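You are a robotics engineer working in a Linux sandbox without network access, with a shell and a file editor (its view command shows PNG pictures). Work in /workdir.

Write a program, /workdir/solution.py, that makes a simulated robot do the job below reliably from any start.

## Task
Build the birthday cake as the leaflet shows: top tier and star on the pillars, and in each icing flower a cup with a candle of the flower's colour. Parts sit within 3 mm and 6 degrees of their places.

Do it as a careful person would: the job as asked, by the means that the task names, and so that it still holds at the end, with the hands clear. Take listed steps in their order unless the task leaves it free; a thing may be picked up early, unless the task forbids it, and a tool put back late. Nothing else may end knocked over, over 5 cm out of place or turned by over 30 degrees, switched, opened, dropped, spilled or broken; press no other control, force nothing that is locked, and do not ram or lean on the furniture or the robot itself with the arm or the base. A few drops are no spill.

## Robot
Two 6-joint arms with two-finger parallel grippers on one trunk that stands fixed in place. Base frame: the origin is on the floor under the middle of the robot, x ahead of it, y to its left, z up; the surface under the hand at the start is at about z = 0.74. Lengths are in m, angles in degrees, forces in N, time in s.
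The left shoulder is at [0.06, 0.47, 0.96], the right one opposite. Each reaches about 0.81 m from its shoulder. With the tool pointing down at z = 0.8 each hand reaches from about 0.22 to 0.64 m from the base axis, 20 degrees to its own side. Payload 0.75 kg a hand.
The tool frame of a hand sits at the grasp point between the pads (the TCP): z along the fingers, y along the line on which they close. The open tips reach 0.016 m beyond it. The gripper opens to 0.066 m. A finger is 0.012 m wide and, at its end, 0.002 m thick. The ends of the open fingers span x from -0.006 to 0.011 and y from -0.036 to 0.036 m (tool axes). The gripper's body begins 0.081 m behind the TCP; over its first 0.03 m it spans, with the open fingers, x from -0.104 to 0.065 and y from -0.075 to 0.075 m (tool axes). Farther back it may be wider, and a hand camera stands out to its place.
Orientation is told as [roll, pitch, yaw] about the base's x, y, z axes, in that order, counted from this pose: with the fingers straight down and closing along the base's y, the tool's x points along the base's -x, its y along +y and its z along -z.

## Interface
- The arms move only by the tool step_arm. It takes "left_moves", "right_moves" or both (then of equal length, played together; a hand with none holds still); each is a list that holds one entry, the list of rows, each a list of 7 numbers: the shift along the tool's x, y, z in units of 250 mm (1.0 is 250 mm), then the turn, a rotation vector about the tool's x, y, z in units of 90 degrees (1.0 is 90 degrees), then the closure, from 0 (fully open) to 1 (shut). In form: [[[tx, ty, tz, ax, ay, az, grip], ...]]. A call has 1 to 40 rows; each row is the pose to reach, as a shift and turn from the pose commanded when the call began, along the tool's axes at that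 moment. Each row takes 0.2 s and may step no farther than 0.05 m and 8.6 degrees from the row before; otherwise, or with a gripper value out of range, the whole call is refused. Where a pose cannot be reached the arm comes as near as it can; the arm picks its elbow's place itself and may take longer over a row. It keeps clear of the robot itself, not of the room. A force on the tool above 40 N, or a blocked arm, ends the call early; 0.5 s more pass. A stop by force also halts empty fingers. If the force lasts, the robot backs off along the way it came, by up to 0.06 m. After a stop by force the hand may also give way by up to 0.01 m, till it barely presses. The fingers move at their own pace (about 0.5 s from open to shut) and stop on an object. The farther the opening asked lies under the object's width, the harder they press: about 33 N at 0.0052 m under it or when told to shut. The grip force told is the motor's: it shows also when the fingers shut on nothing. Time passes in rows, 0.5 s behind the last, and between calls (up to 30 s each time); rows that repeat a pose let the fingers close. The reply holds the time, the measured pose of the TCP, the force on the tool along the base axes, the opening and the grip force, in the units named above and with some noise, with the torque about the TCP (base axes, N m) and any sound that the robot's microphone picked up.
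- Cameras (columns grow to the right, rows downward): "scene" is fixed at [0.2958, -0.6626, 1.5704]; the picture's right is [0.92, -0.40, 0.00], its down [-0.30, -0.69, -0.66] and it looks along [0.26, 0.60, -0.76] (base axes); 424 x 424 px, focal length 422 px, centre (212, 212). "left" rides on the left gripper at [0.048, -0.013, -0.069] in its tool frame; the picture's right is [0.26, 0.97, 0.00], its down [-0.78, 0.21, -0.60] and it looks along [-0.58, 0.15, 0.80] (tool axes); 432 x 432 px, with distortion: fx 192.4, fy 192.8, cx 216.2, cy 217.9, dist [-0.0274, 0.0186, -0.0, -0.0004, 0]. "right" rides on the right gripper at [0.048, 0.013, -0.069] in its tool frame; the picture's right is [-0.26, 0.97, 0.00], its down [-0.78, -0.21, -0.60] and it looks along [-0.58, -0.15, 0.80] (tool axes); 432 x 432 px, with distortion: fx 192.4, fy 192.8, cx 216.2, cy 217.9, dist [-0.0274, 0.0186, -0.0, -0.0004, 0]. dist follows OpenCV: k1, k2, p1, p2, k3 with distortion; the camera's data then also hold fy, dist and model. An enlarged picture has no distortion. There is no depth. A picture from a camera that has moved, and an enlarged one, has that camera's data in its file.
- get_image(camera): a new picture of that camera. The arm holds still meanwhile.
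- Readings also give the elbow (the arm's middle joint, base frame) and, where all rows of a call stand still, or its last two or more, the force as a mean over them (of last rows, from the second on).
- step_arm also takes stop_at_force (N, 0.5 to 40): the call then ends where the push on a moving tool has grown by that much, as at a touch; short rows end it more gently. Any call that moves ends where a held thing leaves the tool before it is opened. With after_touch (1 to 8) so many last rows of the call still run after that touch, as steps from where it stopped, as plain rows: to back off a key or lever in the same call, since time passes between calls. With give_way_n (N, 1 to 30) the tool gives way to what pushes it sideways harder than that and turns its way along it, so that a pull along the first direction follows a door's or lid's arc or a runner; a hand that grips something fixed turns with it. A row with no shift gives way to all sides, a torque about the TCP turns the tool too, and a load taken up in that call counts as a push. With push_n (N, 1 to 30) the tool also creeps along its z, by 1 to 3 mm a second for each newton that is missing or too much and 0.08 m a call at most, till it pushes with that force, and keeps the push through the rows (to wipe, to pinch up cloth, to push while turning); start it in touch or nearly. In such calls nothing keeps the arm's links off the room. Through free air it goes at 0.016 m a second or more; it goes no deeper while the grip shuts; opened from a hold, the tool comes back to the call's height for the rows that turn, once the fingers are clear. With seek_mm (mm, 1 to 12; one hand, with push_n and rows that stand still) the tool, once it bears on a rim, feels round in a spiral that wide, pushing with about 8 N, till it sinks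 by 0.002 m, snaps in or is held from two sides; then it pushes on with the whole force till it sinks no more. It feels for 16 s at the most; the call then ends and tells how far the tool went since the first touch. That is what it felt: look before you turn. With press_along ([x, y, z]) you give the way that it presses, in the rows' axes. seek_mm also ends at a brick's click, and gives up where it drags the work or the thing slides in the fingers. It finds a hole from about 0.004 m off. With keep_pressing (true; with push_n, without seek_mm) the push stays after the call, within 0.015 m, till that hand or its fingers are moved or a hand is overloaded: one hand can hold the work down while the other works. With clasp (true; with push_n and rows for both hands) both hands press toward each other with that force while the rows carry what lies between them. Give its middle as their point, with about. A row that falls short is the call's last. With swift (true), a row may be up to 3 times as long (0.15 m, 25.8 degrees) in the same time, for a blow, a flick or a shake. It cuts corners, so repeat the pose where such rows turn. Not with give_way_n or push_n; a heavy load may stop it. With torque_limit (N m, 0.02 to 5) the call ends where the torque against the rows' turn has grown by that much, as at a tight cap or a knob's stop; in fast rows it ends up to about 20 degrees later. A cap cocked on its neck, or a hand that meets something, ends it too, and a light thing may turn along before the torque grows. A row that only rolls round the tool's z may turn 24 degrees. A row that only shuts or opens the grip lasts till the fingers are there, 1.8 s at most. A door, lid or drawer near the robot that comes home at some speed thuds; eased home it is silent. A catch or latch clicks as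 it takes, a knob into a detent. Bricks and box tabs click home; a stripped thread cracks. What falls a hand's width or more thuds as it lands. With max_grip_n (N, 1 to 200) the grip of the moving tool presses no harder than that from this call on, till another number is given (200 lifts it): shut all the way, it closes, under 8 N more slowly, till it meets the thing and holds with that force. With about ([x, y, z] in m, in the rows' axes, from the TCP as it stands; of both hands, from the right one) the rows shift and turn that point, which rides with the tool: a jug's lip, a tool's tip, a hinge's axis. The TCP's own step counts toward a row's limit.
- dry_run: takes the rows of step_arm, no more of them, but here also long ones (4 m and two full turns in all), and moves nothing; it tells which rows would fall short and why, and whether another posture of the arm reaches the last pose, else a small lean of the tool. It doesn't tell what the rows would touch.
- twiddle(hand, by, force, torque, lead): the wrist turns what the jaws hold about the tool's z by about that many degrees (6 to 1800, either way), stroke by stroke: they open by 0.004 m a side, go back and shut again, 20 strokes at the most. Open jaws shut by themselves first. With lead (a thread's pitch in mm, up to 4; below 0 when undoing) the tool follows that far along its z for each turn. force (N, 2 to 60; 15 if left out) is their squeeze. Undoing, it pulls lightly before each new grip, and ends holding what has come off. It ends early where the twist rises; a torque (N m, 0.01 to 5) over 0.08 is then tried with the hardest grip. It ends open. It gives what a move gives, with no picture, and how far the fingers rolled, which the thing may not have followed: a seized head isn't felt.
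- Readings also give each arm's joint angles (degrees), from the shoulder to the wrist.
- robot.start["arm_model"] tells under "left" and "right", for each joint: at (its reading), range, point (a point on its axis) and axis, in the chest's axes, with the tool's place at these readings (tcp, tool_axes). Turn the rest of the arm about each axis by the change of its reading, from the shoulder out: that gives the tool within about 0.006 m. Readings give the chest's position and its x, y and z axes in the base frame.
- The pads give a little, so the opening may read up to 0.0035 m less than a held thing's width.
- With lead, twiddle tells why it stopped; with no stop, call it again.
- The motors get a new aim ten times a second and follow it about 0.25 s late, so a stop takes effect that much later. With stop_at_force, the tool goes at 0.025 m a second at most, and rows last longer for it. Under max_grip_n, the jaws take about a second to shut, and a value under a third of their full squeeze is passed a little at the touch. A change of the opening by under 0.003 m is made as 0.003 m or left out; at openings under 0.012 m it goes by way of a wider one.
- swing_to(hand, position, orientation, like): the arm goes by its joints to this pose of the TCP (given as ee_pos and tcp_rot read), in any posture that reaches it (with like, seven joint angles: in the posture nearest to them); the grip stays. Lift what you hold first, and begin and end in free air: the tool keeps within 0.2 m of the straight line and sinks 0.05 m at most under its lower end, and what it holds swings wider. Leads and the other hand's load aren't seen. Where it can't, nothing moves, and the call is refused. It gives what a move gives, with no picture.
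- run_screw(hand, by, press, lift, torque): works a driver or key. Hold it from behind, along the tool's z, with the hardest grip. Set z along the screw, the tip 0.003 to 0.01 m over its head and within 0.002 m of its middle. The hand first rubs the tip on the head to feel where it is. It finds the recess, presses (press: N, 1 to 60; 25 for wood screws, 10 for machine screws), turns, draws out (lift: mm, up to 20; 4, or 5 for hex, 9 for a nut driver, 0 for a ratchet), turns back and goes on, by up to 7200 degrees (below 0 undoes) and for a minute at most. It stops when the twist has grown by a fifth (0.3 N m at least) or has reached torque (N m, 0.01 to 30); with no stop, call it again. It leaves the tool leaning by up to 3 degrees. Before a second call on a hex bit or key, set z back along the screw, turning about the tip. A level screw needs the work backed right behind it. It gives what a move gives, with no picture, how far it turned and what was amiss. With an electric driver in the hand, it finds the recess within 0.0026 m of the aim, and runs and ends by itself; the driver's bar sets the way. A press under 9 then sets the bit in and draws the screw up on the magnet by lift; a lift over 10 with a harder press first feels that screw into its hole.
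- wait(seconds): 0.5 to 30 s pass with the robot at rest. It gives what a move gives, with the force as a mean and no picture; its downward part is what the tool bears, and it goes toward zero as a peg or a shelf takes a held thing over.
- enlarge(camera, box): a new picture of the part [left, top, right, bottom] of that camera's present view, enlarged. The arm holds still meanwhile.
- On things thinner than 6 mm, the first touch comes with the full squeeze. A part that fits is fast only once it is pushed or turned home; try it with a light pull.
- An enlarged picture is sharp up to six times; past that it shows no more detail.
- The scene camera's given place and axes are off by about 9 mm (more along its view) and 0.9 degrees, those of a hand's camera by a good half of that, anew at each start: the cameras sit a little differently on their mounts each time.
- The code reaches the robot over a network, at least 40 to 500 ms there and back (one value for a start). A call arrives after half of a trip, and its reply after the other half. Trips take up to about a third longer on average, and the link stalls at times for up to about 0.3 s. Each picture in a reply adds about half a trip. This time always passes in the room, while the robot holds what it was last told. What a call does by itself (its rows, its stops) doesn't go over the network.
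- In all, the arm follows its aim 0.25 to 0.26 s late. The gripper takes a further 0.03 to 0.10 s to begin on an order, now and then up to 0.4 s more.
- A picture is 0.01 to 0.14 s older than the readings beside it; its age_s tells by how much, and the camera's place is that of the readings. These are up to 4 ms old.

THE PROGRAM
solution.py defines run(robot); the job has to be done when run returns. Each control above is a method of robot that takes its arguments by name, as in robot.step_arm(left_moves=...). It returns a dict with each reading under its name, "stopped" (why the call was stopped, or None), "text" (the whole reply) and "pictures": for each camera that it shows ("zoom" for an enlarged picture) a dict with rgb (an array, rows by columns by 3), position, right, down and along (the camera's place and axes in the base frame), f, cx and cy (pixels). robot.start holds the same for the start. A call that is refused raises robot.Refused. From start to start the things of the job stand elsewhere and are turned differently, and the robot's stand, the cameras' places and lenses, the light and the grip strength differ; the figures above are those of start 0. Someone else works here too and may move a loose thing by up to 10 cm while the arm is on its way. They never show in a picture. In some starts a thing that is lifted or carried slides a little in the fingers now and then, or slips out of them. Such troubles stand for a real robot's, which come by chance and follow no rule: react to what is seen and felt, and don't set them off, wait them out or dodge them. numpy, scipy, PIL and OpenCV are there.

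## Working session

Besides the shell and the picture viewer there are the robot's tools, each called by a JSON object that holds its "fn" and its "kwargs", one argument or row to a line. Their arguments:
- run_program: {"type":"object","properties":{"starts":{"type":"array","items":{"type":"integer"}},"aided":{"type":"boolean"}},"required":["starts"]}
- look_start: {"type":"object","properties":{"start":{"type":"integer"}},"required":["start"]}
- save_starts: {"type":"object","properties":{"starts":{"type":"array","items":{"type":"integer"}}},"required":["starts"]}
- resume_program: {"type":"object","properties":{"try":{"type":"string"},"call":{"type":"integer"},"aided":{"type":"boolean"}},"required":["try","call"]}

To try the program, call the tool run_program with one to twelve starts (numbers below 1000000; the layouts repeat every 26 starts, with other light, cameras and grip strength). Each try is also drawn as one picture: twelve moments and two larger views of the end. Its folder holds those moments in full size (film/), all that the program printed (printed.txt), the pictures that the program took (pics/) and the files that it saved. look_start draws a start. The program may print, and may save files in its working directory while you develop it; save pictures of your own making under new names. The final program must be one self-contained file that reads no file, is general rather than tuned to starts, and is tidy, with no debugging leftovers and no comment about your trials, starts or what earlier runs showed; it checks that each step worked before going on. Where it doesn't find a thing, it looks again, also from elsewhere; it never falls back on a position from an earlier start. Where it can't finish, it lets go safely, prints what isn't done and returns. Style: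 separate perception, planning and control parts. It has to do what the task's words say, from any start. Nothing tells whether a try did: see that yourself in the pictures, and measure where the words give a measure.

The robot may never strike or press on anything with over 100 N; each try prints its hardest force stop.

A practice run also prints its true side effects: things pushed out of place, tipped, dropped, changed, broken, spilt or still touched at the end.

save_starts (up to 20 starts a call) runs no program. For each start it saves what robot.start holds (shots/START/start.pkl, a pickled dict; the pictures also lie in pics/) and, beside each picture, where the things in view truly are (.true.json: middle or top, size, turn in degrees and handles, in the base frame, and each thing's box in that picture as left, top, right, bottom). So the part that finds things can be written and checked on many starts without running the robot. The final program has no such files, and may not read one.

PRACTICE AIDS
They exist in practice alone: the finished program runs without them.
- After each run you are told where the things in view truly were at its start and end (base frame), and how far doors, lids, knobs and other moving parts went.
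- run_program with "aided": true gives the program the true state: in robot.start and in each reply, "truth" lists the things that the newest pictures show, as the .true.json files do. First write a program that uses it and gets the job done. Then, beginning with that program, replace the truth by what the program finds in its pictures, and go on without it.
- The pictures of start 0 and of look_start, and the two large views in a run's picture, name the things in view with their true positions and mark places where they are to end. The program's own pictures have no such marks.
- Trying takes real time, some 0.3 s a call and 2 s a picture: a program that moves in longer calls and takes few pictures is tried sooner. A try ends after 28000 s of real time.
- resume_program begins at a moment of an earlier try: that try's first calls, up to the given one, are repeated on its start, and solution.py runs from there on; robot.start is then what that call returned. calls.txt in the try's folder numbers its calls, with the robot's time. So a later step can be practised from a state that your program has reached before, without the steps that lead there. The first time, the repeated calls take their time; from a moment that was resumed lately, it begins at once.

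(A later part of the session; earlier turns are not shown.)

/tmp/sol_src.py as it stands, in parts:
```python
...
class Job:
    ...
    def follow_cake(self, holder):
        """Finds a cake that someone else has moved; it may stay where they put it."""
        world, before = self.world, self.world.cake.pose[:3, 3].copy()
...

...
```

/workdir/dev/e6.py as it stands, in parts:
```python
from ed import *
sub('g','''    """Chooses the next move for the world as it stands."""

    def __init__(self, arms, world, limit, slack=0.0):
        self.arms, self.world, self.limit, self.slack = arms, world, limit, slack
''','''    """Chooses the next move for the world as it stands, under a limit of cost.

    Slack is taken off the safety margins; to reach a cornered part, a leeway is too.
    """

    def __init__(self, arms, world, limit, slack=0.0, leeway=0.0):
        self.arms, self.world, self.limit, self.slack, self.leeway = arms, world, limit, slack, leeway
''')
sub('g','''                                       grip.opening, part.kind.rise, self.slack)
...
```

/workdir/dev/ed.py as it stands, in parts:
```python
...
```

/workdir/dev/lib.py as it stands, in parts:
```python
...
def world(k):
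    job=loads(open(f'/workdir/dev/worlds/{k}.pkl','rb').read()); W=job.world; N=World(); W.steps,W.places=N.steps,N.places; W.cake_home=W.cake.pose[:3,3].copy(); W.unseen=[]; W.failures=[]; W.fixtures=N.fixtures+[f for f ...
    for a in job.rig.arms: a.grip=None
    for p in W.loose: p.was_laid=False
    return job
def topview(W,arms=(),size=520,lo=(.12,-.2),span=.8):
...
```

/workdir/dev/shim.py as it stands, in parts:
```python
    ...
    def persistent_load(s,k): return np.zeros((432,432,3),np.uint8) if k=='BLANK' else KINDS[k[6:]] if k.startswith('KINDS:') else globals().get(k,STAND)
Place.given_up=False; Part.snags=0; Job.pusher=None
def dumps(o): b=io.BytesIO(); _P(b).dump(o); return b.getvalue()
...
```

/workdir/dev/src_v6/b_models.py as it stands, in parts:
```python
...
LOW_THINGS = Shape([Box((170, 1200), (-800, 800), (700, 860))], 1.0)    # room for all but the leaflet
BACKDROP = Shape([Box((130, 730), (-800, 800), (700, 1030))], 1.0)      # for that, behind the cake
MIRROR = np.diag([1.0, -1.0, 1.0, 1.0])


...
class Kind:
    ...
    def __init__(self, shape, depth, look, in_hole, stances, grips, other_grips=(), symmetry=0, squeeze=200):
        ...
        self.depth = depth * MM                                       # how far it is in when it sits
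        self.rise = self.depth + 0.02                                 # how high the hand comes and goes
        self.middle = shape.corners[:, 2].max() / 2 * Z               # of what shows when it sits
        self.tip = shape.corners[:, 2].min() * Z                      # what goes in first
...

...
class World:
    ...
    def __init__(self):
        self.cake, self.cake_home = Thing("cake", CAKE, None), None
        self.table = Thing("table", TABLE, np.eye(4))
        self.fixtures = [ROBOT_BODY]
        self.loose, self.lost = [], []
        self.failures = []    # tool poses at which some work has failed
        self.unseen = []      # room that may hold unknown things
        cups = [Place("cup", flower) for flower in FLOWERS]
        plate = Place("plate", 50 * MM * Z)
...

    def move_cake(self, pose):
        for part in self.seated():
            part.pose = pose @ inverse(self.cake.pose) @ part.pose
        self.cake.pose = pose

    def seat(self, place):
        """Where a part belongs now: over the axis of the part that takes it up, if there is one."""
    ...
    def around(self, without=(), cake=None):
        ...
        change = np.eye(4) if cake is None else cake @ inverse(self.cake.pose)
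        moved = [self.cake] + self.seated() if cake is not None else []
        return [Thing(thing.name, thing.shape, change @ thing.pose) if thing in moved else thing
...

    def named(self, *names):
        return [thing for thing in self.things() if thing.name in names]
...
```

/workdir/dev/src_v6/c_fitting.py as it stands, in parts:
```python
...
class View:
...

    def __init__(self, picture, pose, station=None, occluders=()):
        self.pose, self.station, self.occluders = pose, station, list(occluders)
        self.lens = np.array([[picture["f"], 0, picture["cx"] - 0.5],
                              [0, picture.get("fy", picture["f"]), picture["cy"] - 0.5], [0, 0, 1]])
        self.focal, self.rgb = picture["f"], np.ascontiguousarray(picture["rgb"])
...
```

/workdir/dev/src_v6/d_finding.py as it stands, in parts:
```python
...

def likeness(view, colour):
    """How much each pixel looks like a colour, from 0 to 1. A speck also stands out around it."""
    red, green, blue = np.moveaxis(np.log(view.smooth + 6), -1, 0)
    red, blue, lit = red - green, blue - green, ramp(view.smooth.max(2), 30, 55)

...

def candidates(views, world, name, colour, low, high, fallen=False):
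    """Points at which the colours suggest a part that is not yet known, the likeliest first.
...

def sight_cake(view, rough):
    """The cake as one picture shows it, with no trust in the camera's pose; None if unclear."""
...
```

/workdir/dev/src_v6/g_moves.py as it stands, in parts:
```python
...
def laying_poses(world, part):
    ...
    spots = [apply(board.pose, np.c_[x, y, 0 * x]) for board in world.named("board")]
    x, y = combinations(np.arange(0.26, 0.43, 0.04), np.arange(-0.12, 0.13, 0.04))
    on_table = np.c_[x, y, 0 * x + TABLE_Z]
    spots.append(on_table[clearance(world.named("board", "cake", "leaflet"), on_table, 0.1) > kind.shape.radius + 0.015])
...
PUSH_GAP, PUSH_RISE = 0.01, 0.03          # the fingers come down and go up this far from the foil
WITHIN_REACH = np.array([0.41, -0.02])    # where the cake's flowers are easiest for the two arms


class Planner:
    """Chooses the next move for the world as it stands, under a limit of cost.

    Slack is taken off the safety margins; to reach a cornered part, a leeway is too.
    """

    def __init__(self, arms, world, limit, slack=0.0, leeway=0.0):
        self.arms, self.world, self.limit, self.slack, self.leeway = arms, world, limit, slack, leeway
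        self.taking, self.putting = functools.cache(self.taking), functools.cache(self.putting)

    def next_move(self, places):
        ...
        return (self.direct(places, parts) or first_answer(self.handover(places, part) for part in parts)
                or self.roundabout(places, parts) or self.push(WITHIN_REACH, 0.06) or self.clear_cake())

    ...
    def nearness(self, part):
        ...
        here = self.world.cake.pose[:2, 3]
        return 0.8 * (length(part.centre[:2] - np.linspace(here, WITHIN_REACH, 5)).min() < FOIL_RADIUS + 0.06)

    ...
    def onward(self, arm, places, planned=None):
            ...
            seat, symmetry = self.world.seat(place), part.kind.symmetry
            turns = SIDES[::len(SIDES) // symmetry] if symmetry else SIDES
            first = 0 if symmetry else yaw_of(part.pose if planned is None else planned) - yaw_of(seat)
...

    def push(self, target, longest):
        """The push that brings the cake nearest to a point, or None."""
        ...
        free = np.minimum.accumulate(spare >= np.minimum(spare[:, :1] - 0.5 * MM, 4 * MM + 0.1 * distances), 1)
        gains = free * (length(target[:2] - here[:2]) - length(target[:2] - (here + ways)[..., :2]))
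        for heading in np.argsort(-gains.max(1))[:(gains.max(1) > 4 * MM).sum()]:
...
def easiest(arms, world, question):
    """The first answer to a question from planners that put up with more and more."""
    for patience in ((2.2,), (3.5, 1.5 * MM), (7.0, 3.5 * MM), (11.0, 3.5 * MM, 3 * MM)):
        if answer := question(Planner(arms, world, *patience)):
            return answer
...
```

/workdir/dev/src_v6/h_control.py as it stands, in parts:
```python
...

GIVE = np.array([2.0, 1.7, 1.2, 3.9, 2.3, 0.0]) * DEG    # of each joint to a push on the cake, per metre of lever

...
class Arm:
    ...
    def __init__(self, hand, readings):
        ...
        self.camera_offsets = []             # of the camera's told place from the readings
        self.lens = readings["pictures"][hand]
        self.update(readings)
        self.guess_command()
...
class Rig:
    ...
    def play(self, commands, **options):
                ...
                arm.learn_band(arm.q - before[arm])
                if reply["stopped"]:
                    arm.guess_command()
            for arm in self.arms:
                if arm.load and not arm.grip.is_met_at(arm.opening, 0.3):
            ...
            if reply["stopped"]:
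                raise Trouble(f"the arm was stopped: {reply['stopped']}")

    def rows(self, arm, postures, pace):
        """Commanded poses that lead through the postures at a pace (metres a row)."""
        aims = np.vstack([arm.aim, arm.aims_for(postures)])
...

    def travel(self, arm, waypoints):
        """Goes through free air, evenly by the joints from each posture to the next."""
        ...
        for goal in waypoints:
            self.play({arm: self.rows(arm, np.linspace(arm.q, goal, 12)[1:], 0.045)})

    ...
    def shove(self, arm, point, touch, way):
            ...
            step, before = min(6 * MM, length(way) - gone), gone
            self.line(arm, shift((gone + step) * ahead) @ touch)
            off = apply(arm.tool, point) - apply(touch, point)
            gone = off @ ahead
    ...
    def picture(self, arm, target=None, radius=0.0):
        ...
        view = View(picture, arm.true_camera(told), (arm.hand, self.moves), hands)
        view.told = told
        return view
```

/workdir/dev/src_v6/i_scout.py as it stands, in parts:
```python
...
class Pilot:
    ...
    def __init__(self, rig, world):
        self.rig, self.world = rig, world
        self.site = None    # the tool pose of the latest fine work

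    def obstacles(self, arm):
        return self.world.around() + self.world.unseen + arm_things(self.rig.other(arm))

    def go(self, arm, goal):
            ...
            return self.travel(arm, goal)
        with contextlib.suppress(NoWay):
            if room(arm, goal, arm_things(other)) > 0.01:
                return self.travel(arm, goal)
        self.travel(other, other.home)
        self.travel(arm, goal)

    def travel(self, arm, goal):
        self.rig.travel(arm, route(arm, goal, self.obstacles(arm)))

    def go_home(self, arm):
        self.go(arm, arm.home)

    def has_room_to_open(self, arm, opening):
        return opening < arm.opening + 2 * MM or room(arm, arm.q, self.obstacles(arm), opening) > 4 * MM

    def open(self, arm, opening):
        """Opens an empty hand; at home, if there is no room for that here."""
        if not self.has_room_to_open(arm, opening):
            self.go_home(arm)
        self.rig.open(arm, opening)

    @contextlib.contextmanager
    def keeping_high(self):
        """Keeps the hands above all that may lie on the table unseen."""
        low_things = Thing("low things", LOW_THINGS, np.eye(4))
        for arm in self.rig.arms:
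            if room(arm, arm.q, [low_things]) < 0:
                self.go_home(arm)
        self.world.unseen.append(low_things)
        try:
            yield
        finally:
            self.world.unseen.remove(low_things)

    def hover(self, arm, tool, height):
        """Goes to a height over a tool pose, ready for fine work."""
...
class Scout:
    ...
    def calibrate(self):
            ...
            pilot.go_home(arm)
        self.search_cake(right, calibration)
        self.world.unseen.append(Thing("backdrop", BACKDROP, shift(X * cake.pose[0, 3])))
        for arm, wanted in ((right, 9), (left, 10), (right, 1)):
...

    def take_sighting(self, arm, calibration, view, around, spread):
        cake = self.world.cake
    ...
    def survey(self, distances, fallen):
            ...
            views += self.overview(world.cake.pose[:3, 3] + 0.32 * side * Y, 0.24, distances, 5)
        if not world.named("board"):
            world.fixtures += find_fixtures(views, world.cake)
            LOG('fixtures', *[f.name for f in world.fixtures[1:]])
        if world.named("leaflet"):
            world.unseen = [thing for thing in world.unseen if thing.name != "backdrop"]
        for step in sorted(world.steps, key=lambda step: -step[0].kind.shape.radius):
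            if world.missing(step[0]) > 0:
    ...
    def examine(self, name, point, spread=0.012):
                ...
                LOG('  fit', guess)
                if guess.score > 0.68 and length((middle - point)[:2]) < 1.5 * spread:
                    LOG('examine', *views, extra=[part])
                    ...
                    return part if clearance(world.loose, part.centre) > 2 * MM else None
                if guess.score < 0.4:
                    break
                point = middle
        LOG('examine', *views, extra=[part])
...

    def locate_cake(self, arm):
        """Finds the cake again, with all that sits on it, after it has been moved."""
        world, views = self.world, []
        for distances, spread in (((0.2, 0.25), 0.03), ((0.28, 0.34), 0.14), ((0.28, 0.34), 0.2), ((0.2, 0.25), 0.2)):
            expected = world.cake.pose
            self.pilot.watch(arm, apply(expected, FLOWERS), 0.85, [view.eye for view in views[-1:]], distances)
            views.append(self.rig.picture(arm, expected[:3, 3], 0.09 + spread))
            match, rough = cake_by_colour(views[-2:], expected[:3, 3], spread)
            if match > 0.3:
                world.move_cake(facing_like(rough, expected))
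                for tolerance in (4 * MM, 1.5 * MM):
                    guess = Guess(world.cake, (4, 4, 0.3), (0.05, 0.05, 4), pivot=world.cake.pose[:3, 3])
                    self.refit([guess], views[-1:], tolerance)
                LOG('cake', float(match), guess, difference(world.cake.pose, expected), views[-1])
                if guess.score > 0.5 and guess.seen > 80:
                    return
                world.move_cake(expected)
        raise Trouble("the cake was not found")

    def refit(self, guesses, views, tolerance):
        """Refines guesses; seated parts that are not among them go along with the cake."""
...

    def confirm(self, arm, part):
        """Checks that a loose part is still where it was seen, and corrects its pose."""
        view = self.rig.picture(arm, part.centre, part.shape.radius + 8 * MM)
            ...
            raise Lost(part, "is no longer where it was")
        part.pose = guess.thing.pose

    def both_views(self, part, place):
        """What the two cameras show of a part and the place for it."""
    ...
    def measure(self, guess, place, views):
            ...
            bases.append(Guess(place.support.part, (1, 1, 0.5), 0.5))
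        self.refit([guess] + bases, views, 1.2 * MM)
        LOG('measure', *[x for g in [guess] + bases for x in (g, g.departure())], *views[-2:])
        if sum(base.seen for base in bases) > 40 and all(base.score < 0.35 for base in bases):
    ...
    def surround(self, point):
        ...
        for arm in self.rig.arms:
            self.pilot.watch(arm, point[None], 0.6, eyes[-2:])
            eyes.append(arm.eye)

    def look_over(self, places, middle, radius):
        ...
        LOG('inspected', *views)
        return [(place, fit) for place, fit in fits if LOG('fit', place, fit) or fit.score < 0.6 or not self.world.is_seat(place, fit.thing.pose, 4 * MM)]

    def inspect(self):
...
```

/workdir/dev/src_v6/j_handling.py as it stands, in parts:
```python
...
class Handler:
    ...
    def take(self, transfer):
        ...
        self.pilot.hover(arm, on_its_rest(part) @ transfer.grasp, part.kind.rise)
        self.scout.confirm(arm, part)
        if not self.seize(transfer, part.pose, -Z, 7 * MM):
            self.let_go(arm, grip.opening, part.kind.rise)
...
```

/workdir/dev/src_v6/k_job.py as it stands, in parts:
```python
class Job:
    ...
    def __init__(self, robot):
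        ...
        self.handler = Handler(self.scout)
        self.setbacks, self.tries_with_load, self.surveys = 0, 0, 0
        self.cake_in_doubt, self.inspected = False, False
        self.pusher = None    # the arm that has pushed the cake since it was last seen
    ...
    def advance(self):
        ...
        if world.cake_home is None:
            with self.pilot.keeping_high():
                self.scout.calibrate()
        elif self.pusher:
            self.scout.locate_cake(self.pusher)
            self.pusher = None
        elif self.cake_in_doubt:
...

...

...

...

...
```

```bash
cd /workdir/dev; cat > e40.py <<'E'
from ed import *
# ---- colours
sub('c','''    def __init__(self, picture, pose, station=None, occluders=()):
        self.pose, self.station, self.occluders = pose, station, list(occluders)
''','''    def __init__(self, picture, pose, station=None, occluders=()):
        self.pose, self.station, self.occluders = pose, station, list(occluders)
        self.balance = np.ones(3)    # gains that take out the camera's colour cast
''')
sub('d','''def likeness(view, colour):
    """How much each pixel looks like a colour, from 0 to 1. A speck also stands out around it."""
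    red, green, blue = np.moveaxis(np.log(view.smooth + 6), -1, 0)
''','''WOOD = np.array([0.27, 0.0, -0.54])    # logarithm of the table's colour, without a cast


def colour_balance(view):
    """Gains that give the table its usual colour in a view; None if too little of it shows."""
    pixels = view.project([0.55, -0.05, TABLE_Z] + offset_grid(0.2, 0.005) * [1, 2.2, 1])
    colours = view.lookup(view.smooth, pixels[None])[0]
    logs = np.log(colours[view.contains(pixels, 20) & (colours.max(1) > 55) & (colours.max(1) < 250)] + 6)
    if len(logs) < 400:
        return None
    yellowness = logs @ [0.5, 0.5, -1]
    wood = np.median(logs[yellowness >= np.percentile(yellowness, 70)], axis=0)
    gains = np.clip(WOOD - (wood - wood[1]), -0.35, 0.35)
    return np.exp(gains - gains.min())


def likeness(view, colour):
    """How much each pixel looks like a colour, from 0 to 1. A speck also stands out around it."""
    red, green, blue = np.moveaxis(np.log(np.minimum(np.float32(view.smooth * view.balance), 255) + 6), -1, 0)
''')
sub('h','''        self.lens = readings["pictures"][hand]
''','''        self.lens, self.balance = readings["pictures"][hand], None
''')
sub('h','''        view.told = told
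        return view''','''        if arm.balance is None and target is None:
            arm.balance = colour_balance(view)
        view.told, view.balance = told, view.balance if arm.balance is None else arm.balance
        return view''')
between('i','''        self.search_cake(right, calibration)
''','''    def take_sighting''','''        for arm, wanted in ((right, 9), (left, 9), (right, 1)):
            got = 0
            for _ in range(3):
                self.search_cake(arm, calibration)
                for q in varied_viewpoints(arm, cake.pose[:3, 3], pilot.obstacles(arm), wanted - got):
                    pilot.go(arm, q)
                    view = self.rig.picture(arm, cake.pose[:3, 3], 0.11)
                    got += self.take_sighting(arm, calibration, view, cake.pose[:3, 3], 0.06)
                if got >= 0.8 * wanted:
                    break
            else:
                raise Trouble(f"the {arm.hand} arm could not be calibrated")
            LOG('calibrated', arm.hand, got, len(calibration.cakes), np.log(arm.balance) * 100)
            pilot.go_home(arm)
        self.world.cake_home = cake.pose[:3, 3].copy()

    def search_cake(self, arm, calibration):
        world = self.world
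        spots = [] if world.cake.pose is None else [world.cake.pose[:2, 3]]
        for x, y in spots + [(0.42, -0.1), (0.54, -0.08), (0.45, 0.08), (0.45, -0.28), (0.32, 0.0), (0.62, 0.1)]:
            target = np.array([x, y, CAKE_TOP])
            self.pilot.face(arm, target, (0.3, 0.36))
            if self.take_sighting(arm, calibration, self.rig.picture(arm), target, 0.25):
                world.backdrop = [Thing("backdrop", BACKDROP, shift(X * world.cake.pose[0, 3]))]
                return
        raise Trouble("the cake was not found")

''')
sub('i','''self.world.around() + self.world.unseen + arm_things''','''self.world.around() + self.world.backdrop + self.zones + arm_things''')
sub('i','''        self.site = None    # the tool pose of the latest fine work
''','''        self.site = None    # the tool pose of the latest fine work
        self.zones = []     # room that the hands keep out of for the time being
''')
sub('b','''        self.unseen = []      # room that may hold unknown things
''','''        self.backdrop = []    # room that may hold the leaflet, till that is found
''')
sub('b','''        self.table = Thing("table", TABLE, np.eye(4))
''','''        self.table, self.table_edge = Thing("table", TABLE, np.eye(4)), None
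''')
# ---- survey
sub('i','''        if not world.named("board"):
            world.fixtures += find_fixtures(views, world.cake)
            LOG('fixtures', *[f.name for f in world.fixtures[1:]])
        if world.named("leaflet"):
            world.unseen = [thing for thing in world.unseen if thing.name != "backdrop"]
''','''        world.fixtures = max([ROBOT_BODY] + find_fixtures(views, world.cake), world.fixtures, key=len)
        world.table_edge = world.table_edge or find_table_edge(views, world.named("board", "cake"))
        LOG('fixtures', *[f.name for f in world.fixtures[1:]], world.table_edge)
        if world.named("leaflet"):
            world.backdrop = []
''')
sub('d','''def candidates(views''','''def find_table_edge(views, things):
    """How far ahead the table begins: where its wood first shows, short of the things that stand on it."""
    nearest = min(apply(thing.pose, thing.shape.corners)[:, 0].min() for thing in things)
    mosaic = Mosaic(views, (nearest - 0.16, -0.5), (nearest + 0.02, 0.5), 4 * MM, things)
    wood = mosaic.layer("wood", TABLE_Z).mean(0)
    return mosaic.x[0, np.argmax(wood[3:] - wood[:-3])] + 6 * MM


def candidates(views''')
sub('i','''if guess.score > 0.68 and length((middle - point)[:2]) < 1.5 * spread:''','''if guess.score > 0.68 and guess.seen > 70 and length((middle - point)[:2]) < 1.5 * spread:''')
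sub('i','''                if guess.score < 0.4:
                    break
                point = middle''','''                if guess.score < 0.4 and guess.seen > 70:
                    break
                point = middle''')
# ---- zones, tight spots
between('i','''    @contextlib.contextmanager
    def keeping_high''','''    def hover''','''    @contextlib.contextmanager
    def keeping_off(self, shape, pose=np.eye(4)):
        """Keeps the hands out of some room in which there may be things unseen."""
        self.zones.append(Thing("zone", shape, pose))
        try:
            for arm in self.rig.arms:
                if room(arm, arm.q, self.zones) < 0:
                    self.go_home(arm)
            yield
        finally:
            self.zones.pop()

''')
sub('k','self.pilot.keeping_high()','self.pilot.keeping_off(LOW_THINGS)',3)
sub('i','''    def travel(self, arm, goal):
        self.rig.travel(arm, route(arm, goal, self.obstacles(arm)))
''','''    def travel(self, arm, goal):
        if travel_time(goal, arm.q) > 0.05:
            self.get_clear(arm)
        self.rig.travel(arm, route(arm, goal, self.obstacles(arm)))

    def get_clear(self, arm):
        """Draws a hand slowly out of a tight spot."""
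        obstacles = self.obstacles(arm)
        for q in way_out(arm, arm.q, obstacles)[1:] if room(arm, arm.q, obstacles) < 3 * MM else ():
            LOG('   clear', room(arm, arm.q, obstacles) / MM)
            self.rig.travel(arm, [q], 0.012)
            if room(arm, arm.q, obstacles) > 6 * MM:
                break
''')
sub('h','''    def travel(self, arm, waypoints):''','''    def travel(self, arm, waypoints, pace=0.045):''')
sub('h','''np.linspace(arm.q, goal, 12)[1:], 0.045)''','''np.linspace(arm.q, goal, 12)[1:], pace)''')
sub('b','''BACKDROP = Shape([Box((130, 730), (-800, 800), (700, 1030))], 1.0)      # for that, behind the cake
''','''BACKDROP = Shape([Box((130, 730), (-800, 800), (700, 1030))], 1.0)      # for that, behind the cake
NEAR_CAKE = Shape([Box((-170, 170), (-170, 170), (-120, 150))], 1.0)    # for a cake that has been moved
''')
# ---- the cake again
between('i','''    def locate_cake(self, arm):''','''    def refit''','''    def locate_cake(self, arm):
        """Finds the cake after it has been moved by an unknown way: from well above it, then from near."""
        with self.pilot.keeping_off(NEAR_CAKE, self.world.cake.pose):
            if not any(self.look_for_cake(arm, (0.3, 0.36), spread) for spread in (0.06, 0.14, 0.2, 0.1)):
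                raise Trouble("the cake was not found")
        self.look_for_cake(arm, (0.2, 0.25), 0.01)

    def look_for_cake(self, arm, distances, spread):
        """Looks from a new side at where the cake should be, and sets its pose; returns whether it showed."""
        expected = self.world.cake.pose
        self.pilot.watch(arm, apply(expected, FLOWERS), 0.85, [arm.eye] * (spread > 0.06), distances)
        view = self.rig.picture(arm, expected[:3, 3], 0.09 + spread)
        guess = fit_cake(self.world, view, spread)
        LOG('cake', guess, difference(guess.thing.pose, expected), view)
        if found := guess.score > 0.68 and guess.seen > 60:
            self.world.move_cake(guess.thing.pose)
        return found

''')
sub('d','''def sight_cake(view, rough):''','''def fit_cake(world, view, spread):
    """The best fit of the cake, with all that is on it: near its last pose, or where the colours suggest."""
    last, guesses = world.cake.pose, []
    turned = last @ turn(Z, np.arange(-8, 9, 2) * DEG)
    starts = best_matches(CAKE, turned, offset_grid(15 * MM, 1.5 * MM), [view], world.on_cake(), 2 * MM, 1)
    starts.append(facing_like(cake_by_colour([view], last[:3, 3], spread)[1], last))
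    for start in starts:
        guesses.append(Guess(Thing("cake", CAKE, start), (6, 6, 0.3), (0.05, 0.05, 6), pivot=start[:3, 3]))
        for tolerance in (4 * MM, 1.5 * MM):
            scenery = [thing for thing in world.around(cake=guesses[-1].thing.pose) if thing.name != "cake"]
            refine(guesses[-1:], [view], scenery, tolerance)
    return max(guesses, key=lambda guess: guess.score + 0.04 * (guess is guesses[0]))


def sight_cake(view, rough):''')
sub('b','''        for part in self.seated():
            part.pose = pose @ inverse''','''        for part in self.on_cake():
            part.pose = pose @ inverse''')
sub('b','''moved = [self.cake] + self.seated() if''','''moved = [self.cake] + self.on_cake() if''')
sub('b','''    def named(self, *names):''','''    def on_cake(self):
        return self.seated() + [part for part in self.loose if part.centre[2] > CAKE_TOP]

    def named(self, *names):''')
between('i','''    def refit(self''','''    def confirm''','')
sub('i','''        self.refit([guess] + bases, views, 1.2 * MM)
''','''        before, fitted = cake.pose, {each.thing for each in [guess] + bases}
        refine([guess] + bases, views, self.world.things() + [arm.load for arm in self.rig.arms if arm.load])
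        for part in set(self.world.seated()) - fitted:
            part.pose = cake.pose @ inverse(before) @ part.pose
''')
sub('k','''        elif self.pusher:
            self.scout.locate_cake(self.pusher)
            self.pusher = None
''','''        elif self.pusher:
            if not self.scout.look_for_cake(self.pusher, (0.2, 0.25), 0.03):
                self.scout.locate_cake(self.pusher)
            self.pusher = None
''')
sub('k','''        self.cake_in_doubt = False
        if holder:
            self.pilot.go_home(holder)
        self.scout.locate_cake(self.rig.other(holder) if holder else self.pilot.nearest_arm(before))
        if length(world.cake.pose[:3, 3] - before) > 0.02:
            world.cake_home = world.cake.pose[:3, 3].copy()
''','''        self.scout.locate_cake(self.rig.other(holder) if holder else self.pilot.nearest_arm(before))
        self.cake_in_doubt = False
        if length(world.cake.pose[:3, 3] - before) > 0.02 and length(before - world.cake_home) < 0.01:
            world.cake_home = world.cake.pose[:3, 3].copy()
''')
# ---- confirm
sub('i','''        """Checks that a loose part is still where it was seen, and corrects its pose."""''','''        """Checks that a loose part is still about where it was seen; corrects its pose, and returns the change."""''')
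sub('i','''        part.pose = guess.thing.pose

    def both_views''','''        before, part.pose = part.pose, guess.thing.pose
        if not part.kind.symmetry:
            part.pose = part.pose @ turn(Z, -yaw_of(inverse(before) @ part.pose))
        return difference(part.pose @ shift(part.kind.middle), before @ shift(part.kind.middle))

    def both_views''')
sub('j','''        self.scout.confirm(arm, part)
        if not self.seize''','''        change = self.scout.confirm(arm, part)
        if length(change[:3]) > 5 * MM or length(change[3:]) > 6 * DEG:
            raise Trouble(f"a {part.name} has shifted")
        if not self.seize''')
# ---- unreachable rows
sub('h','''                if reply["stopped"]:
                    arm.guess_command()
''','''                if reply["stopped"] or "out of reach" in reply["text"]:
                    arm.guess_command()
''')
sub('h','''                raise Trouble(f"the arm was stopped: {reply['stopped']}")
''','''                raise Trouble(f"the arm was stopped: {reply['stopped']}")
            if not all(arm.sure for arm in commands):
                raise Trouble("the arm is at the end of its reach")
''')
# ---- letting go
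sub('j','''        self.rig.open(arm, opening)
        self.rig.lift(arm, rise)
''','''        """Opens the fingers, and draws them up past the part by steps that keep them off it."""
        start = arm.tool
        self.rig.open(arm, opening)
        for share in (0.15, 0.4, 0.7, 1.0):
            self.rig.line(arm, shift(share * rise * Z) @ start)
''')
sub('b','''        self.rise = self.depth + 0.02                                 # how high the hand comes and goes
''','''        self.rise = self.depth + (0.03 if shape is CANDLE else 0.02)  # how high the hand comes and goes
''')
# ---- pushes
sub('h','[2.0, 1.7, 1.2, 3.9, 2.3, 0.0]','[1.7, 0.0, 0.75, 2.8, 1.2, 0.0]')
sub('h','''            self.line(arm, shift((gone + step) * ahead) @ touch)
''','''            self.line(arm, shift((gone + step) * ahead - min(count, 2) * 1.5 * MM * Z) @ touch)
''')
sub('g','''WITHIN_REACH = np.array([0.41, -0.02])    # where the cake's flowers are easiest for the two arms
''','''PATIENCES = [(2.2, 0.0, 0.0), (3.5, 1.5 * MM, 0.0), (7.0, 3.5 * MM, 0.0), (11.0, 3.5 * MM, 3 * MM)]
''')
sub('g','''    """Chooses the next move for the world as it stands, under a limit of cost.

    Slack is taken off the safety margins; to reach a cornered part, a leeway is too.
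    """

    def __init__(self, arms, world, limit, slack=0.0, leeway=0.0):
        self.arms, self.world, self.limit, self.slack, self.leeway = arms, world, limit, slack, leeway
''','''    """Chooses the next move for the world as it stands.

    Its patience sets a limit of cost, a slack that is taken off the safety margins, and a
    leeway that is taken off them too to reach a cornered part.
    """

    def __init__(self, arms, world, patience):
        self.arms, self.world, self.patience = arms, world, patience
        self.limit, self.slack, self.leeway = PATIENCES[patience]
        self.nearest = world.table_edge + (0.085 if self.slack else 0.11)    # to the robot that the cake may come
        self.within_reach = np.array([max(0.41, self.nearest), -0.02])       # where it is easiest for both arms
''')
sub('g','self.push(WITHIN_REACH, 0.06)','self.fetch_cake()')
sub('g','np.linspace(here, WITHIN_REACH, 5)','np.linspace(here, self.within_reach, 5)')
sub('g','''    def push(self, target, longest):''','''    def fetch_cake(self):
        return self.push(self.within_reach, 0.06)

    def push(self, target, longest):''')
sub('g','''        gains = free * (''','''        free &= (here + ways)[..., 0] > min(here[0], self.nearest) - 5 * MM
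        gains = free * (''')
sub('g','''    for patience in ((2.2,), (3.5, 1.5 * MM), (7.0, 3.5 * MM), (11.0, 3.5 * MM, 3 * MM)):
        if answer := question(Planner(arms, world, *patience)):''','''    for patience in range(len(PATIENCES)):
        if answer := question(Planner(arms, world, patience)):''')
sub('g','''    x, y = combinations(np.arange(0.26, 0.43, 0.04), np.arange(-0.12, 0.13, 0.04))
''','''    nearest = max(0.26, world.table_edge + 0.03 + kind.shape.radius)
    x, y = combinations(nearest + np.arange(5) * 0.04, np.arange(-0.12, 0.13, 0.04))
''')
sub('g','''turns = SIDES[::len(SIDES) // symmetry] if symmetry else SIDES''','''turns = np.linspace(0, 2 * np.pi, symmetry or 108, endpoint=False)''')
# ---- job
sub('k','''        questions = [lambda planner: planner.onward(arm, places) or planner.handover(places, part),
                     lambda planner: planner.push(WITHIN_REACH, 0.06),
''','''        questions = [lambda planner: (planner.onward(arm, places)
                                      or planner.patience >= self.passes and planner.handover(places, part)),
                     Planner.fetch_cake,
''')
sub('k','''        self.setbacks, self.tries_with_load, self.surveys = 0, 0, 0
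''','''        self.setbacks, self.surveys = 0, 0
        self.tries_with_load, self.passes = 0, 0    # since the held part was taken; passes from hand to hand
''')
sub('k','''            self.tries_with_load = 0 if move.sequel else 1
''','''            self.tries_with_load, self.passes = 0 if move.sequel else 1, 0
''')
sub('k','''            self.handler.hand_over(move)
''','''            self.handler.hand_over(move)
            self.passes += 1
''')
sub('k','''        elif length(world.cake.pose[:3, 3] - world.cake_home) > 0.03:
            self.carry_out(self.plan(lambda planner: planner.push(world.cake_home, 0.09)))
        elif not self.inspected:
            self.scout.inspect()
            self.inspected = True
''','''        elif not self.inspected:
            self.scout.inspect()
            self.inspected = True
        elif not world.cake_is_home():
            self.carry_out(self.plan(lambda planner: planner.push(world.cake_home, 0.09)))
''')
sub('k','''        if not undone and not self.inspected:
            undone.append("setting the cake back and looking it over")
''','''        undone += ["looking the cake over"] * (not self.inspected)
        undone += ["setting the cake back"] * (self.world.cake_home is not None and not self.world.cake_is_home())
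''')
sub('b','''    def seat(self, place):''','''    def cake_is_home(self):
        return length(self.cake.pose[:3, 3] - self.cake_home) < 0.03

    def seat(self, place):''')
sub('i','''            self.pilot.watch(arm, point[None], 0.6, eyes[-2:])
            eyes.append(arm.eye)
''','''            with contextlib.suppress(NoWay):
                self.pilot.watch(arm, point[None], 0.6, eyes[-2:])
            eyes.append(arm.eye)
''')
sub('i','''        return [(place, fit) for place, fit in fits if LOG('fit', place, fit) or fit.score < 0.6 or not self.world.is_seat(place, fit.thing.pose, 4 * MM)]
''','''        return [(place, fit) for place, fit in fits if LOG('fit', place, fit) or fit.seen > 40
                and (fit.score < 0.6 or not self.world.is_seat(place, fit.thing.pose, 4 * MM))]
''')
E
python3 e40.py && sed -i 's/^Place.given_up=False; Part.snags=0; Job.pusher=None/Place.given_up=False; Part.snags=0; Job.pusher=None; Job.passes=0; Arm.balance=None; View.balance=np.ones(3); World.table_edge=None; World.backdrop=[]; Pilot.zones=[]/' shim.py && grep -n "def yaw_of" -A4 ../src/a_geometry.py; python3 - <<'E'
from lib import *
t=[l['reply']['text'] for l in rec(rdir(40,'56'))['log'] if 'out of reach' in l.get('reply',{}).get('text','')]
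for x in t: print([l for l in x.split('\n') if 'out of reach' in l])
import collections
c=collections.Counter()
for d in sorted(glob.glob('/workdir/runs/03[03]_*')+glob.glob('/workdir/runs/040_*')):
    c[d[-12:]]+=sum('out of reach' in l.get('reply',{}).get('text','') for l in rec(d)['log'])
print(+c)
E
```

```text
82:def yaw_of(pose):
83-    return np.arctan2(pose[..., 1, 0], pose[..., 0, 0])
84-
85-
86-def bearing(vector):
['right hand out of reach, approached as far as the arm can: row 1 (row 1: joint 2 at its end (1 is at the shoulder); short by 0.005 m and 0.0 degrees)']
['right hand out of reach, approached as far as the arm can: row 1 (row 1: joint 2 at its end (1 is at the shoulder); short by 0.004 m and 0.0 degrees)']
Counter({'/030_start54': 12, '/033_start83': 8, '/030_start44': 2, '/040_start56': 2, '/030_start57': 1})
```

```bash
cd /workdir/dev; cat > e41.py <<'E'
from ed import *
sub('h','''            if not all(arm.sure for arm in commands):
                raise Trouble("the arm is at the end of its reach")
''','''            for arm in commands if "out of reach" in reply["text"] else ():
                self.resume(arm)
''')
sub('k','''        """Finds a cake that someone else has moved; it may stay where they put it."""''','''        """Finds the cake again; a long way that someone else has moved it is not to be undone."""''')
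sub('k','''        if length(world.cake.pose[:3, 3] - before) > 0.02 and length(before - world.cake_home) < 0.01:
            world.cake_home = world.cake.pose[:3, 3].copy()
''','''        if length(way := world.cake.pose[:3, 3] - before) > 0.04:
            world.cake_home = world.cake_home + way
''')
E
python3 e41.py; cat > t78.py <<'E'
from lib import *
import multiprocessing,json
def one(d):
    r=rec(d); M=[loads(b) for n,t,b in r['marks'] if t=='view' and n<260]
    V=[unslim(v,d) for tag,v,th in M if tag=='overview'][:10]
    J=marks(r,'surveyed')
    if not V or not J: return
    return int(d.split('start')[1])%26,float(find_table_edge(V,J[0].world.named('board','cake')))
if __name__=='__main__':
    with multiprocessing.Pool(2) as p: R=[x for x in p.map(one,sorted(glob.glob('/workdir/runs/02[4-9]_*')+glob.glob('/workdir/runs/03[03]_*')+glob.glob('/workdir/runs/040_*')),1) if x]
    E={}
    for k,e in R: E.setdefault(k,[]).append(round(e,3))
    print(dict(sorted(E.items()))); json.dump({k:float(np.median(v)) for k,v in E.items()},open('edges.json','w'))
E
OMP_NUM_THREADS=1 python3 t78.py; ls worlds
```

```text
0.pkl
1.pkl
10.pkl
11.pkl
12.pkl
13.pkl
14.pkl
15.pkl
16.pkl
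17.pkl
18.pkl
19.pkl
2.pkl
20.pkl
21.pkl
22.pkl
23.pkl
24.pkl
25.pkl
3.pkl
4.pkl
5.pkl
6.pkl
7.pkl
8.pkl
9.pklmultiprocessing.pool.RemoteTraceback: 
"""
Traceback (most recent call last):
  File "/workdir/dev/t78.py", line 4, in one
    r=rec(d); M=[loads(b) for n,t,b in r['marks'] if t=='view' and n<260]
  File "/workdir/dev/lib.py", line 17, in rec
    def rec(d): r=pickle.load(open(d+'/rec.pkl','rb')); r['dir']=d; return r
                              ~~~~^^^^^^^^^^^^^^^^^^^
FileNotFoundError: [Errno 2] No such file or directory: '/workdir/runs/027_start31/rec.pkl'
"""

The above exception was the direct cause of the following exception:

Traceback (most recent call last):
  File "/workdir/dev/t78.py", line 10, in <module>
    with multiprocessing.Pool(2) as p: R=[x for x in p.map(one,sorted(glob.glob('/workdir/runs/02[4-9]_*')+glob.glob('/workdir/runs/03[03]_*')+glob.glob('/workdir/runs/040_*')),1) if x]
                                                     ~~~~~^^^^^^^^^^^^^^^^^^^^^^^^^^^^^^^^^^^^^^^^^^^^^^^^^^^^^^^^^^^^^^^^^^^^^^^^^^^^^^^^^^^^^^^^^^^^^^^^^^^^^^^^^^^^^^^^^^^^^^^^^
FileNotFoundError: [Errno 2] No such file or directory: '/workdir/runs/027_start31/rec.pkl'
```

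```bash
cd /workdir/dev; sed -i "s|    r=rec(d); M=\[loads|    if not os.path.exists(d+'/rec.pkl'): return\n    r=rec(d); M=[loads|" t78.py; sed -i "s/02\[4-9\]_/0[12]?_/" t78.py; sed -i "s/^def one(d):/def one(d):\n    try: return one_(d)\n    except Exception as e: return None\ndef one_(d):/" t78.py; OMP_NUM_THREADS=1 python3 t78.py
```

```text
{0: [0.33], 1: [0.275, 0.275, 0.279, 0.279], 2: [0.223], 3: [0.231, 0.232], 4: [0.325], 5: [0.176, 0.176], 6: [0.224, 0.229], 7: [0.335, 0.334, 0.334], 8: [0.282, 0.286], 9: [0.385, 0.386, 0.385], 10: [0.223, 0.223], 11: [0.229], 12: [0.33], 13: [0.278], 14: [0.224], 15: [0.231], 16: [0.223], 17: [0.327], 18: [0.23, 0.23, 0.229], 19: [0.185, 0.189], 20: [0.33, 0.328], 21: [0.188], 22: [0.277, 0.281], 23: [0.329], 24: [0.229, 0.229], 25: [0.232]}
```

```bash
cd /workdir/dev; python3 - <<'E'
s=open('lib.py').read()
s=s.replace("    for a in job.rig.arms: a.grip=None\n","    for a in job.rig.arms: a.grip=None\n    W.table_edge=__import__('json').load(open('/workdir/dev/edges.json'))[str(k)]\n")
open('lib.py','w').write(s)
E
OMP_NUM_THREADS=1 timeout 570 python3 sim.py 9 0 4 7 12 17 20 23 2>&1 | cut -c1-700
```

```text
0 (0.54,-0.06):  pil: r0.3 r0.3 r0.3 r0.3 cup: l0.2 l0.4 Hl(0.8>0.1) Hl(0.6>0.1) <r130,6> <r140,2> <l-120,4> <r140,3> B0(0.7) l0.6 T3(2.8) r0.9 pla: r0.2 tie: r0.3 sta: r0.3 can: l0.2 l0.3 can: l0.2 Hl(0.6>0.1) can: l0.2 Hl(0.6>0.1) <r-20,9> | 26 moves 17s
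9 (0.59,-0.04):  pil: r0.4 r0.3 r0.3 r0.3 cup: l0.3 l1.2 Hl(0.6>0.1) <r120,3> Hl(2.0>0.6) <l-110,3> <r130,4> Hr(1.5>0.6) <l-120,3> <r140,4> <l-110,1> <r140,2> <l-40,2> <r140,2> <l-40,2> <r140,2> <l-40,2> <r140,2> <l-40,2> <r140,2> <l-40,2> <r140,2> <l-40,2> <r140,2> <l-40,2> <r140,2> <l-40,2> <r140,2> <l-40,2> <r140,2> <l-40,2> <r140,2> <l-40,2> <r140,2> <l-40,2> <r140,2> <l-40,2> <r140,2> <l-40,2> <r140,2> <l-40,2> <r140,2> <l-40,2> <r140,2> <l-40,2> FAIL Traceback (most recent call last):
  File "/workdir/dev/sim.py", line 10, in sim
    n+=1; assert n<50
                 ^^^^
AssertionError
 | 50 moves 20s
4 (0.58,-0.21):  pil: r0.3 r0.3 r0.3 r0.3 cup: r0.3 r0.7 Hl(0.6>0.1) Hl(1.1>0.5) <r120,6> <r130,6> <r150,3> Hl(1.7>0.6) l1.4 pla: r0.1 tie: r0.3 sta: r0.8e can: l0.2 Hl(0.6>0.1) can: l0.2 Hl(0.6>0.1) can: l0.3 l0.3 <r-50,9> <r-50,6> | 24 moves 11s
12 (0.56,-0.00):  pil: r0.3 r0.3 r0.3 r0.3 cup: Hl(1.0>0.1) Hl(1.6>0.2) Hl(1.0>0.4) Hr(1.4>0.2) <l-120,6> <r130,6> B0(0.6) l0.6 <l-140,5> <r120,3> Hl(2.0>0.9) pla: r0.1 tie: r0.3 sta: r0.2 can: l0.2 Hl(0.6>0.1) can: l0.2 l0.8e can: l0.2 l0.2 <l10,9> <l-10,3> | 26 moves 15s
7 (0.57,-0.05):  pil: r0.3 r0.3 r0.3 r0.3 cup: l0.3 l0.7 Hl(0.6>0.2) Hl(0.8>0.2) <r120,5> <r130,1> <l-110,5> <r130,5> <l-130,4> <r140,3> l1.5 <r150,2> <r-30,2> <r150,2> <r-30,2> <r150,2> <r-30,2> <r150,2> <r-30,2> <r150,2> <r-30,2> <r150,2> <r-30,2> <r150,2> <r-30,2> <r150,2> <r-30,2> <r150,2> <r-30,2> <r150,2> <r-30,2> <r150,2> <r-30,2> <r150,2> <r-30,2> <r150,2> <r-30,2> <r150,2> <r-30,2> <r150,2> <r-30,2> <r150,2> <r-30,2> <r150,2> <r-30,2> FAIL Traceback (most recent call last):
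  File "/workdir/dev/sim.py", line 10, in sim
    n+=1; assert n<50
                 ^^^^
AssertionError
 | 50 moves 30s
17 (0.53,-0.10):  pil: r0.3 r0.3 r0.3 r0.3 cup: l0.3 l0.5 r0.6 Hl(0.6>0.1) T2(0.8) l1.1 <r140,3> <r140,1> Hl(2.6>1.8) pla: r0.2 tie: r0.3 sta: r0.2 can: l0.2 Hl(0.8>0.2) can: l0.3 l0.9e can: l0.2 Hl(0.6>0.1) <l-40,4> | 23 moves 12s
20 (0.53,-0.02):  pil: r0.3 r0.3 r0.3 r0.3 cup: l0.4 l0.4 l0.9 Hl(0.6>0.1) <r140,6> <l-140,6> Hl(1.0>0.5) B2(2.1) l0.8 pla: r0.2 tie: r0.3 sta: r0.3 can: l0.2 l0.3 can: l0.2 l1.2e can: l0.2 Hl(0.6>0.1) <l0,9> | 23 moves 14s
23 (0.54,-0.00):  pil: r0.3 r0.3 r0.3 r0.3 cup: l0.2 l0.4 l2.2 Hl(0.7>0.2) <l-110,4> <r130,6> <l-130,5> Hl(2.0>0.5) <r140,2> B0(1.8) l0.9 pla: r0.2 tie: r0.3 sta: r1.7e can: l0.2 l0.3 can: l0.2 l1.2e can: l0.2 Hl(0.6>0.1) <l10,9> | 25 moves 13s
```

```bash
cd /workdir/dev; python3 - <<'E'
from ed import *
sub('g','''        self.nearest = world.table_edge + (0.085 if self.slack else 0.11)    # to the robot that the cake may come
        self.within_reach = np.array([max(0.41, self.nearest), -0.02])       # where it is easiest for both arms
''','''        self.nearest = world.table_edge + 0.09                            # to the robot that the cake may come
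        self.within_reach = np.array([max(0.41, self.nearest), -0.02])    # where it is easiest for both arms
''')
E
OMP_NUM_THREADS=1 timeout 575 python3 sim.py 9 7 0 4 12 17 20 23 1 2 3 5 6 8 10 11 13 14 15 16 18 19 21 22 24 25 2>&1 | sed -E 's/pil:( r0\.[0-9]){4}//' | cut -c1-420
```

```text
9 (0.59,-0.04):   cup: l0.3 l1.2 Hl(0.6>0.1) <r120,3> Hl(2.0>0.6) <l-110,4> <r130,5> Hr(1.2>0.5) <l-120,4> <r140,5> Hl(2.1>1.6) pla: r0.2 tie: r0.3 sta: r0.9e can: l0.2 l0.9e can: l0.2 l0.3 can: l0.2 Hl(0.6>0.1) <l-10,9> <l-20,3> | 26 moves 13s
7 (0.57,-0.05):   cup: l0.3 l0.7 Hl(0.6>0.2) Hl(0.8>0.2) <r120,5> <r130,1> <l-110,6> <r130,6> <l-130,4> Hl(1.5>0.6) <r150,4> Hl(8.5>1.6) pla: r0.2 tie: r0.3 sta: r0.2 can: l0.2 l0.3 can: l0.2 l1.7e can: l0.2 Hl(0.6>0.1) <r-10,9> <r-10,6> | 27 moves 15s
4 (0.58,-0.21):   cup: r0.3 r0.7 Hl(0.6>0.1) Hl(1.1>0.5) <r120,6> <r140,6> <r150,4> Hl(1.2>0.5) <r150,1> l1.3 pla: r0.2 tie: r0.3 sta: r0.8e can: l0.2 Hl(0.6>0.1) can: l0.2 Hl(0.6>0.1) can: l0.3 l0.3 <r-40,9> <r-50,8> | 25 moves 13s
0 (0.54,-0.06):   cup: l0.2 l0.4 Hl(0.8>0.1) Hl(0.6>0.1) <r130,6> <r140,2> <l-120,5> <r150,5> Hl(1.1>0.5) B3(2.8) l0.5 pla: r0.2 tie: r0.3 sta: r0.2 can: l0.2 l0.3 can: l0.2 Hl(0.6>0.2) can: l0.2 l1.4e <r-20,9> <r-10,4> | 26 moves 15s
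17 (0.53,-0.10):   cup: l0.3 l0.5 r0.6 Hl(0.6>0.1) T2(0.8) l1.1 <r140,3> <r140,1> Hl(2.6>1.8) pla: r0.2 tie: r0.3 sta: r0.2 can: l0.2 Hl(0.8>0.2) can: l0.3 l0.9e can: l0.2 Hl(0.6>0.1) <l-40,4> | 23 moves 14s
12 (0.56,-0.00):   cup: Hl(1.0>0.1) Hl(1.6>0.2) Hl(1.0>0.4) Hr(1.4>0.2) <l-120,6> <r130,6> B0(0.6) l0.6 <l-140,6> <r130,4> Hl(1.9>0.9) pla: r0.2 tie: r0.3 sta: r0.2 can: l0.2 Hl(0.6>0.1) can: l0.2 l0.7e can: l0.2 l0.2 <l10,9> <l0,5> | 26 moves 17s
20 (0.53,-0.02):   cup: l0.4 l0.4 l0.9 Hl(0.6>0.1) <r140,6> <l-140,6> Hl(1.0>0.5) <r160,2> B3(2.2) l0.6 pla: r0.2 tie: r0.3 sta: r0.3 can: l0.2 l0.2 can: l0.2 l1.0e can: l0.2 Hl(0.6>0.1) <l0,9> <l-20,2> | 25 moves 16s
23 (0.54,-0.00):   cup: l0.2 l0.4 l2.2 Hl(0.7>0.2) <l-110,4> <r130,6> <l-130,6> Hl(2.0>0.5) <r150,3> B0(1.8) l1.8 pla: r0.2 tie: r0.3 sta: r1.0e can: l0.2 l0.3 can: l0.2 l1.2e can: l0.2 Hl(0.6>0.1) <r10,9> <l10,3> | 26 moves 15s
1 (0.51,0.03):   cup: l0.4 l1.1 l1.2 Hl(2.2>0.1) Hl(1.1>0.4) <l-140,6> <l-150,4> <r150,2> l2.6 pla: r0.2 tie: r0.3 sta: r0.2 can: l0.2 l0.2 can: l0.2 Hl(0.6>0.1) can: l0.2 l0.2 <l30,9> <l10,2> | 24 moves 17s
2 (0.39,-0.10):   cup: l1.4 l2.0 Hl(0.7>0.1) Hl(0.8>0.1) Hl(0.8>0.1) Hl(1.5>0.1) pla: r0.1 tie: r0.3 sta: r0.2 can: l0.2 Hl(0.6>0.1) can: l0.2 l0.7e can: l0.2 l0.3 | 19 moves 18s
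3 (0.43,-0.01):   cup: l0.2 l0.6 Hl(0.6>0.1) Hl(0.6>0.1) Hl(1.7>0.9) <l-150,3> Hl(1.4>0.9) pla: r0.2 tie: r0.3 sta: r0.2 can: l0.2 Hl(0.6>0.1) can: l0.2 l0.4 can: l0.2 l0.2 <r30,3> | 21 moves 20s
5 (0.39,0.02):  pil: r0.3 r0.3 l0.4 r0.3 cup: l0.7 l1.5 Hl(0.8>0.1) Hl(0.6>0.1) B0(0.4) l0.8 <l-60,4> Hl(1.7>1.0) pla: r0.2 tie: r0.3 sta: r0.2 can: l0.2 l0.2 can: l0.2 Hl(0.6>0.1) can: l0.2 l0.2 <r120,4> | 22 moves 25s
6 (0.41,-0.11):   cup: l0.6 l1.6 Hl(0.6>0.1) Hl(0.7>0.1) Hl(0.8>0.3) <r90,6> B3(2.8) l1.4 pla: r0.1 tie: r0.3 sta: r0.2 can: l0.2 l0.3 can: l0.2 Hl(0.5>0.1) can: l0.2 r1.2 <l-90,6> | 22 moves 19s
8 (0.52,-0.07):   cup: l0.7 l0.2 l1.4 Hl(0.6>0.1) Hl(0.7>0.2) <r130,6> <r150,5> <l-140,4> Hl(1.9>0.5) pla: r0.2 tie: r0.3 sta: r0.6 can: l0.2 l0.3 can: l0.2 l0.3 can: l0.2 Hl(0.6>0.1) <r-20,9> <r-30,3> | 24 moves 13s
10 (0.38,-0.06):   cup: l0.6 l1.3 Hl(0.7>0.1) Hl(1.0>0.1) Hl(0.7>0.1) Hl(1.4>0.1) pla: r0.2 tie: r0.3 sta: r0.2 can: l0.2 l0.3 can: l0.2 l0.2 can: l0.2 r0.9e | 19 moves 15s
11 (0.43,-0.11):   cup: l1.1 l1.5 l2.1 Hl(0.8>0.1) Hl(0.7>0.1) Hl(0.9>0.1) pla: r0.1 tie: r0.3 sta: r0.2 can: l0.2 Hl(0.6>0.1) can: l0.3 l0.6 can: l0.2 Hl(0.6>0.1) | 19 moves 17s
13 (0.48,-0.04):   cup: l0.2 Hl(0.6>0.1) Hl(0.6>0.1) Hl(1.4>0.2) Hr(0.7>0.2) <r150,6> <l-150,2> l3.3 pla: r0.2 tie: r0.3 sta: r0.2 can: l0.2 Hl(0.6>0.1) can: l0.2 l0.3 can: l0.2 l0.2 <r-20,7> | 22 moves 16s
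14 (0.41,-0.14):   cup: l0.7 l1.1 Hl(0.6>0.1) Hl(0.8>0.1) Hl(0.8>0.1) Hl(0.6>0.1) pla: r0.2 tie: r0.3 sta: r0.2 can: l0.3 l0.3 can: l0.2 Hl(0.6>0.1) can: l0.2 r0.5 | 19 moves 16s
15 (0.46,-0.07):   cup: l0.2 l0.2 r1.4 Hl(0.9>0.1) Hl(1.1>0.5) <r140,6> B0(0.4) l0.5 pla: r0.2 tie: r0.3 sta: r0.2 can: l0.2 l1.0e can: l0.2 l0.2 can: l0.2 Hl(0.6>0.1) <r-40,6> | 22 moves 17s
16 (0.44,-0.10):   cup: l0.2 l1.7 Hl(0.7>0.1) Hl(0.6>0.1) Hl(1.0>0.1) <r130,6> <r40,1> l2.6 pla: r0.1 tie: r0.3 sta: r0.3 can: l0.2 Hl(0.6>0.2) can: l0.2 l0.3 can: l0.2 l1.1e <l-60,6> | 22 moves 17s
18 (0.45,-0.03):  pil: l0.5 r0.3 r0.3 r0.3 cup: l0.6 l0.8 Hl(0.8>0.1) Hl(0.8>0.1) Hl(1.0>0.4) <r150,4> <l-130,1> Hl(2.4>1.1) pla: r0.2 tie: r0.3 sta: r0.2 can: l0.2 l0.3 can: l0.2 Hl(0.6>0.1) can: l0.2 l0.2 <r-20,4> | 22 moves 16s
19 (0.37,-0.11):   cup: l1.3 l0.8 Hl(2.0>0.2) Hl(1.2>0.2) Hl(0.6>0.1) Hl(1.6>0.2) pla: r0.2 tie: r0.3 sta: r0.2 can: l0.2 l1.0e can: l0.2 l0.3 can: l0.2 Hl(0.6>0.1) | 19 moves 17s
22 (0.52,0.01):   cup: l1.0 l1.5 l2.2 Hl(0.7>0.2) <l-130,6> <r140,6> B2(2.3) l0.6 <l-140,4> Hl(0.9>0.4) pla: r0.2 tie: r0.3 sta: r0.2 can: l0.2 l1.1e can: l0.2 l1.2e can: l0.2 l0.2 <l20,9> <l0,3> | 25 moves 13s
21 (0.41,-0.08):   cup: l0.4 l0.8 Hl(0.7>0.1) Hl(0.9>0.1) Hl(0.7>0.1) Hl(1.0>0.2) pla: r0.2 tie: r0.3 sta: r0.2 can: l0.2 l0.3 can: l0.2 Hl(0.6>0.1) can: l0.2 l1.3e | 19 moves 18s
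24 (0.44,-0.05):  pil: l1.8 r0.3 r0.3 r0.3 cup: l0.2 l0.4 Hl(0.6>0.1) Hl(1.2>0.1) T2(0.9) l0.4 <r140,5> Hl(1.6>0.9) pla: r0.2 tie: r0.3 sta: r0.2 can: l0.2 Hl(0.6>0.1) can: l0.2 l0.3 can: l0.2 l0.2 <r-40,5> | 22 moves 16s
25 (0.43,-0.07):   cup: l0.2 l0.2 l1.5 Hl(0.7>0.1) Hl(2.0>0.1) Hl(0.9>0.3) pla: r0.2 tie: r0.3 sta: r0.2 can: l0.2 Hl(0.6>0.1) can: l0.2 Hl(0.6>0.1) can: l0.2 l0.3 | 19 moves 15s
```

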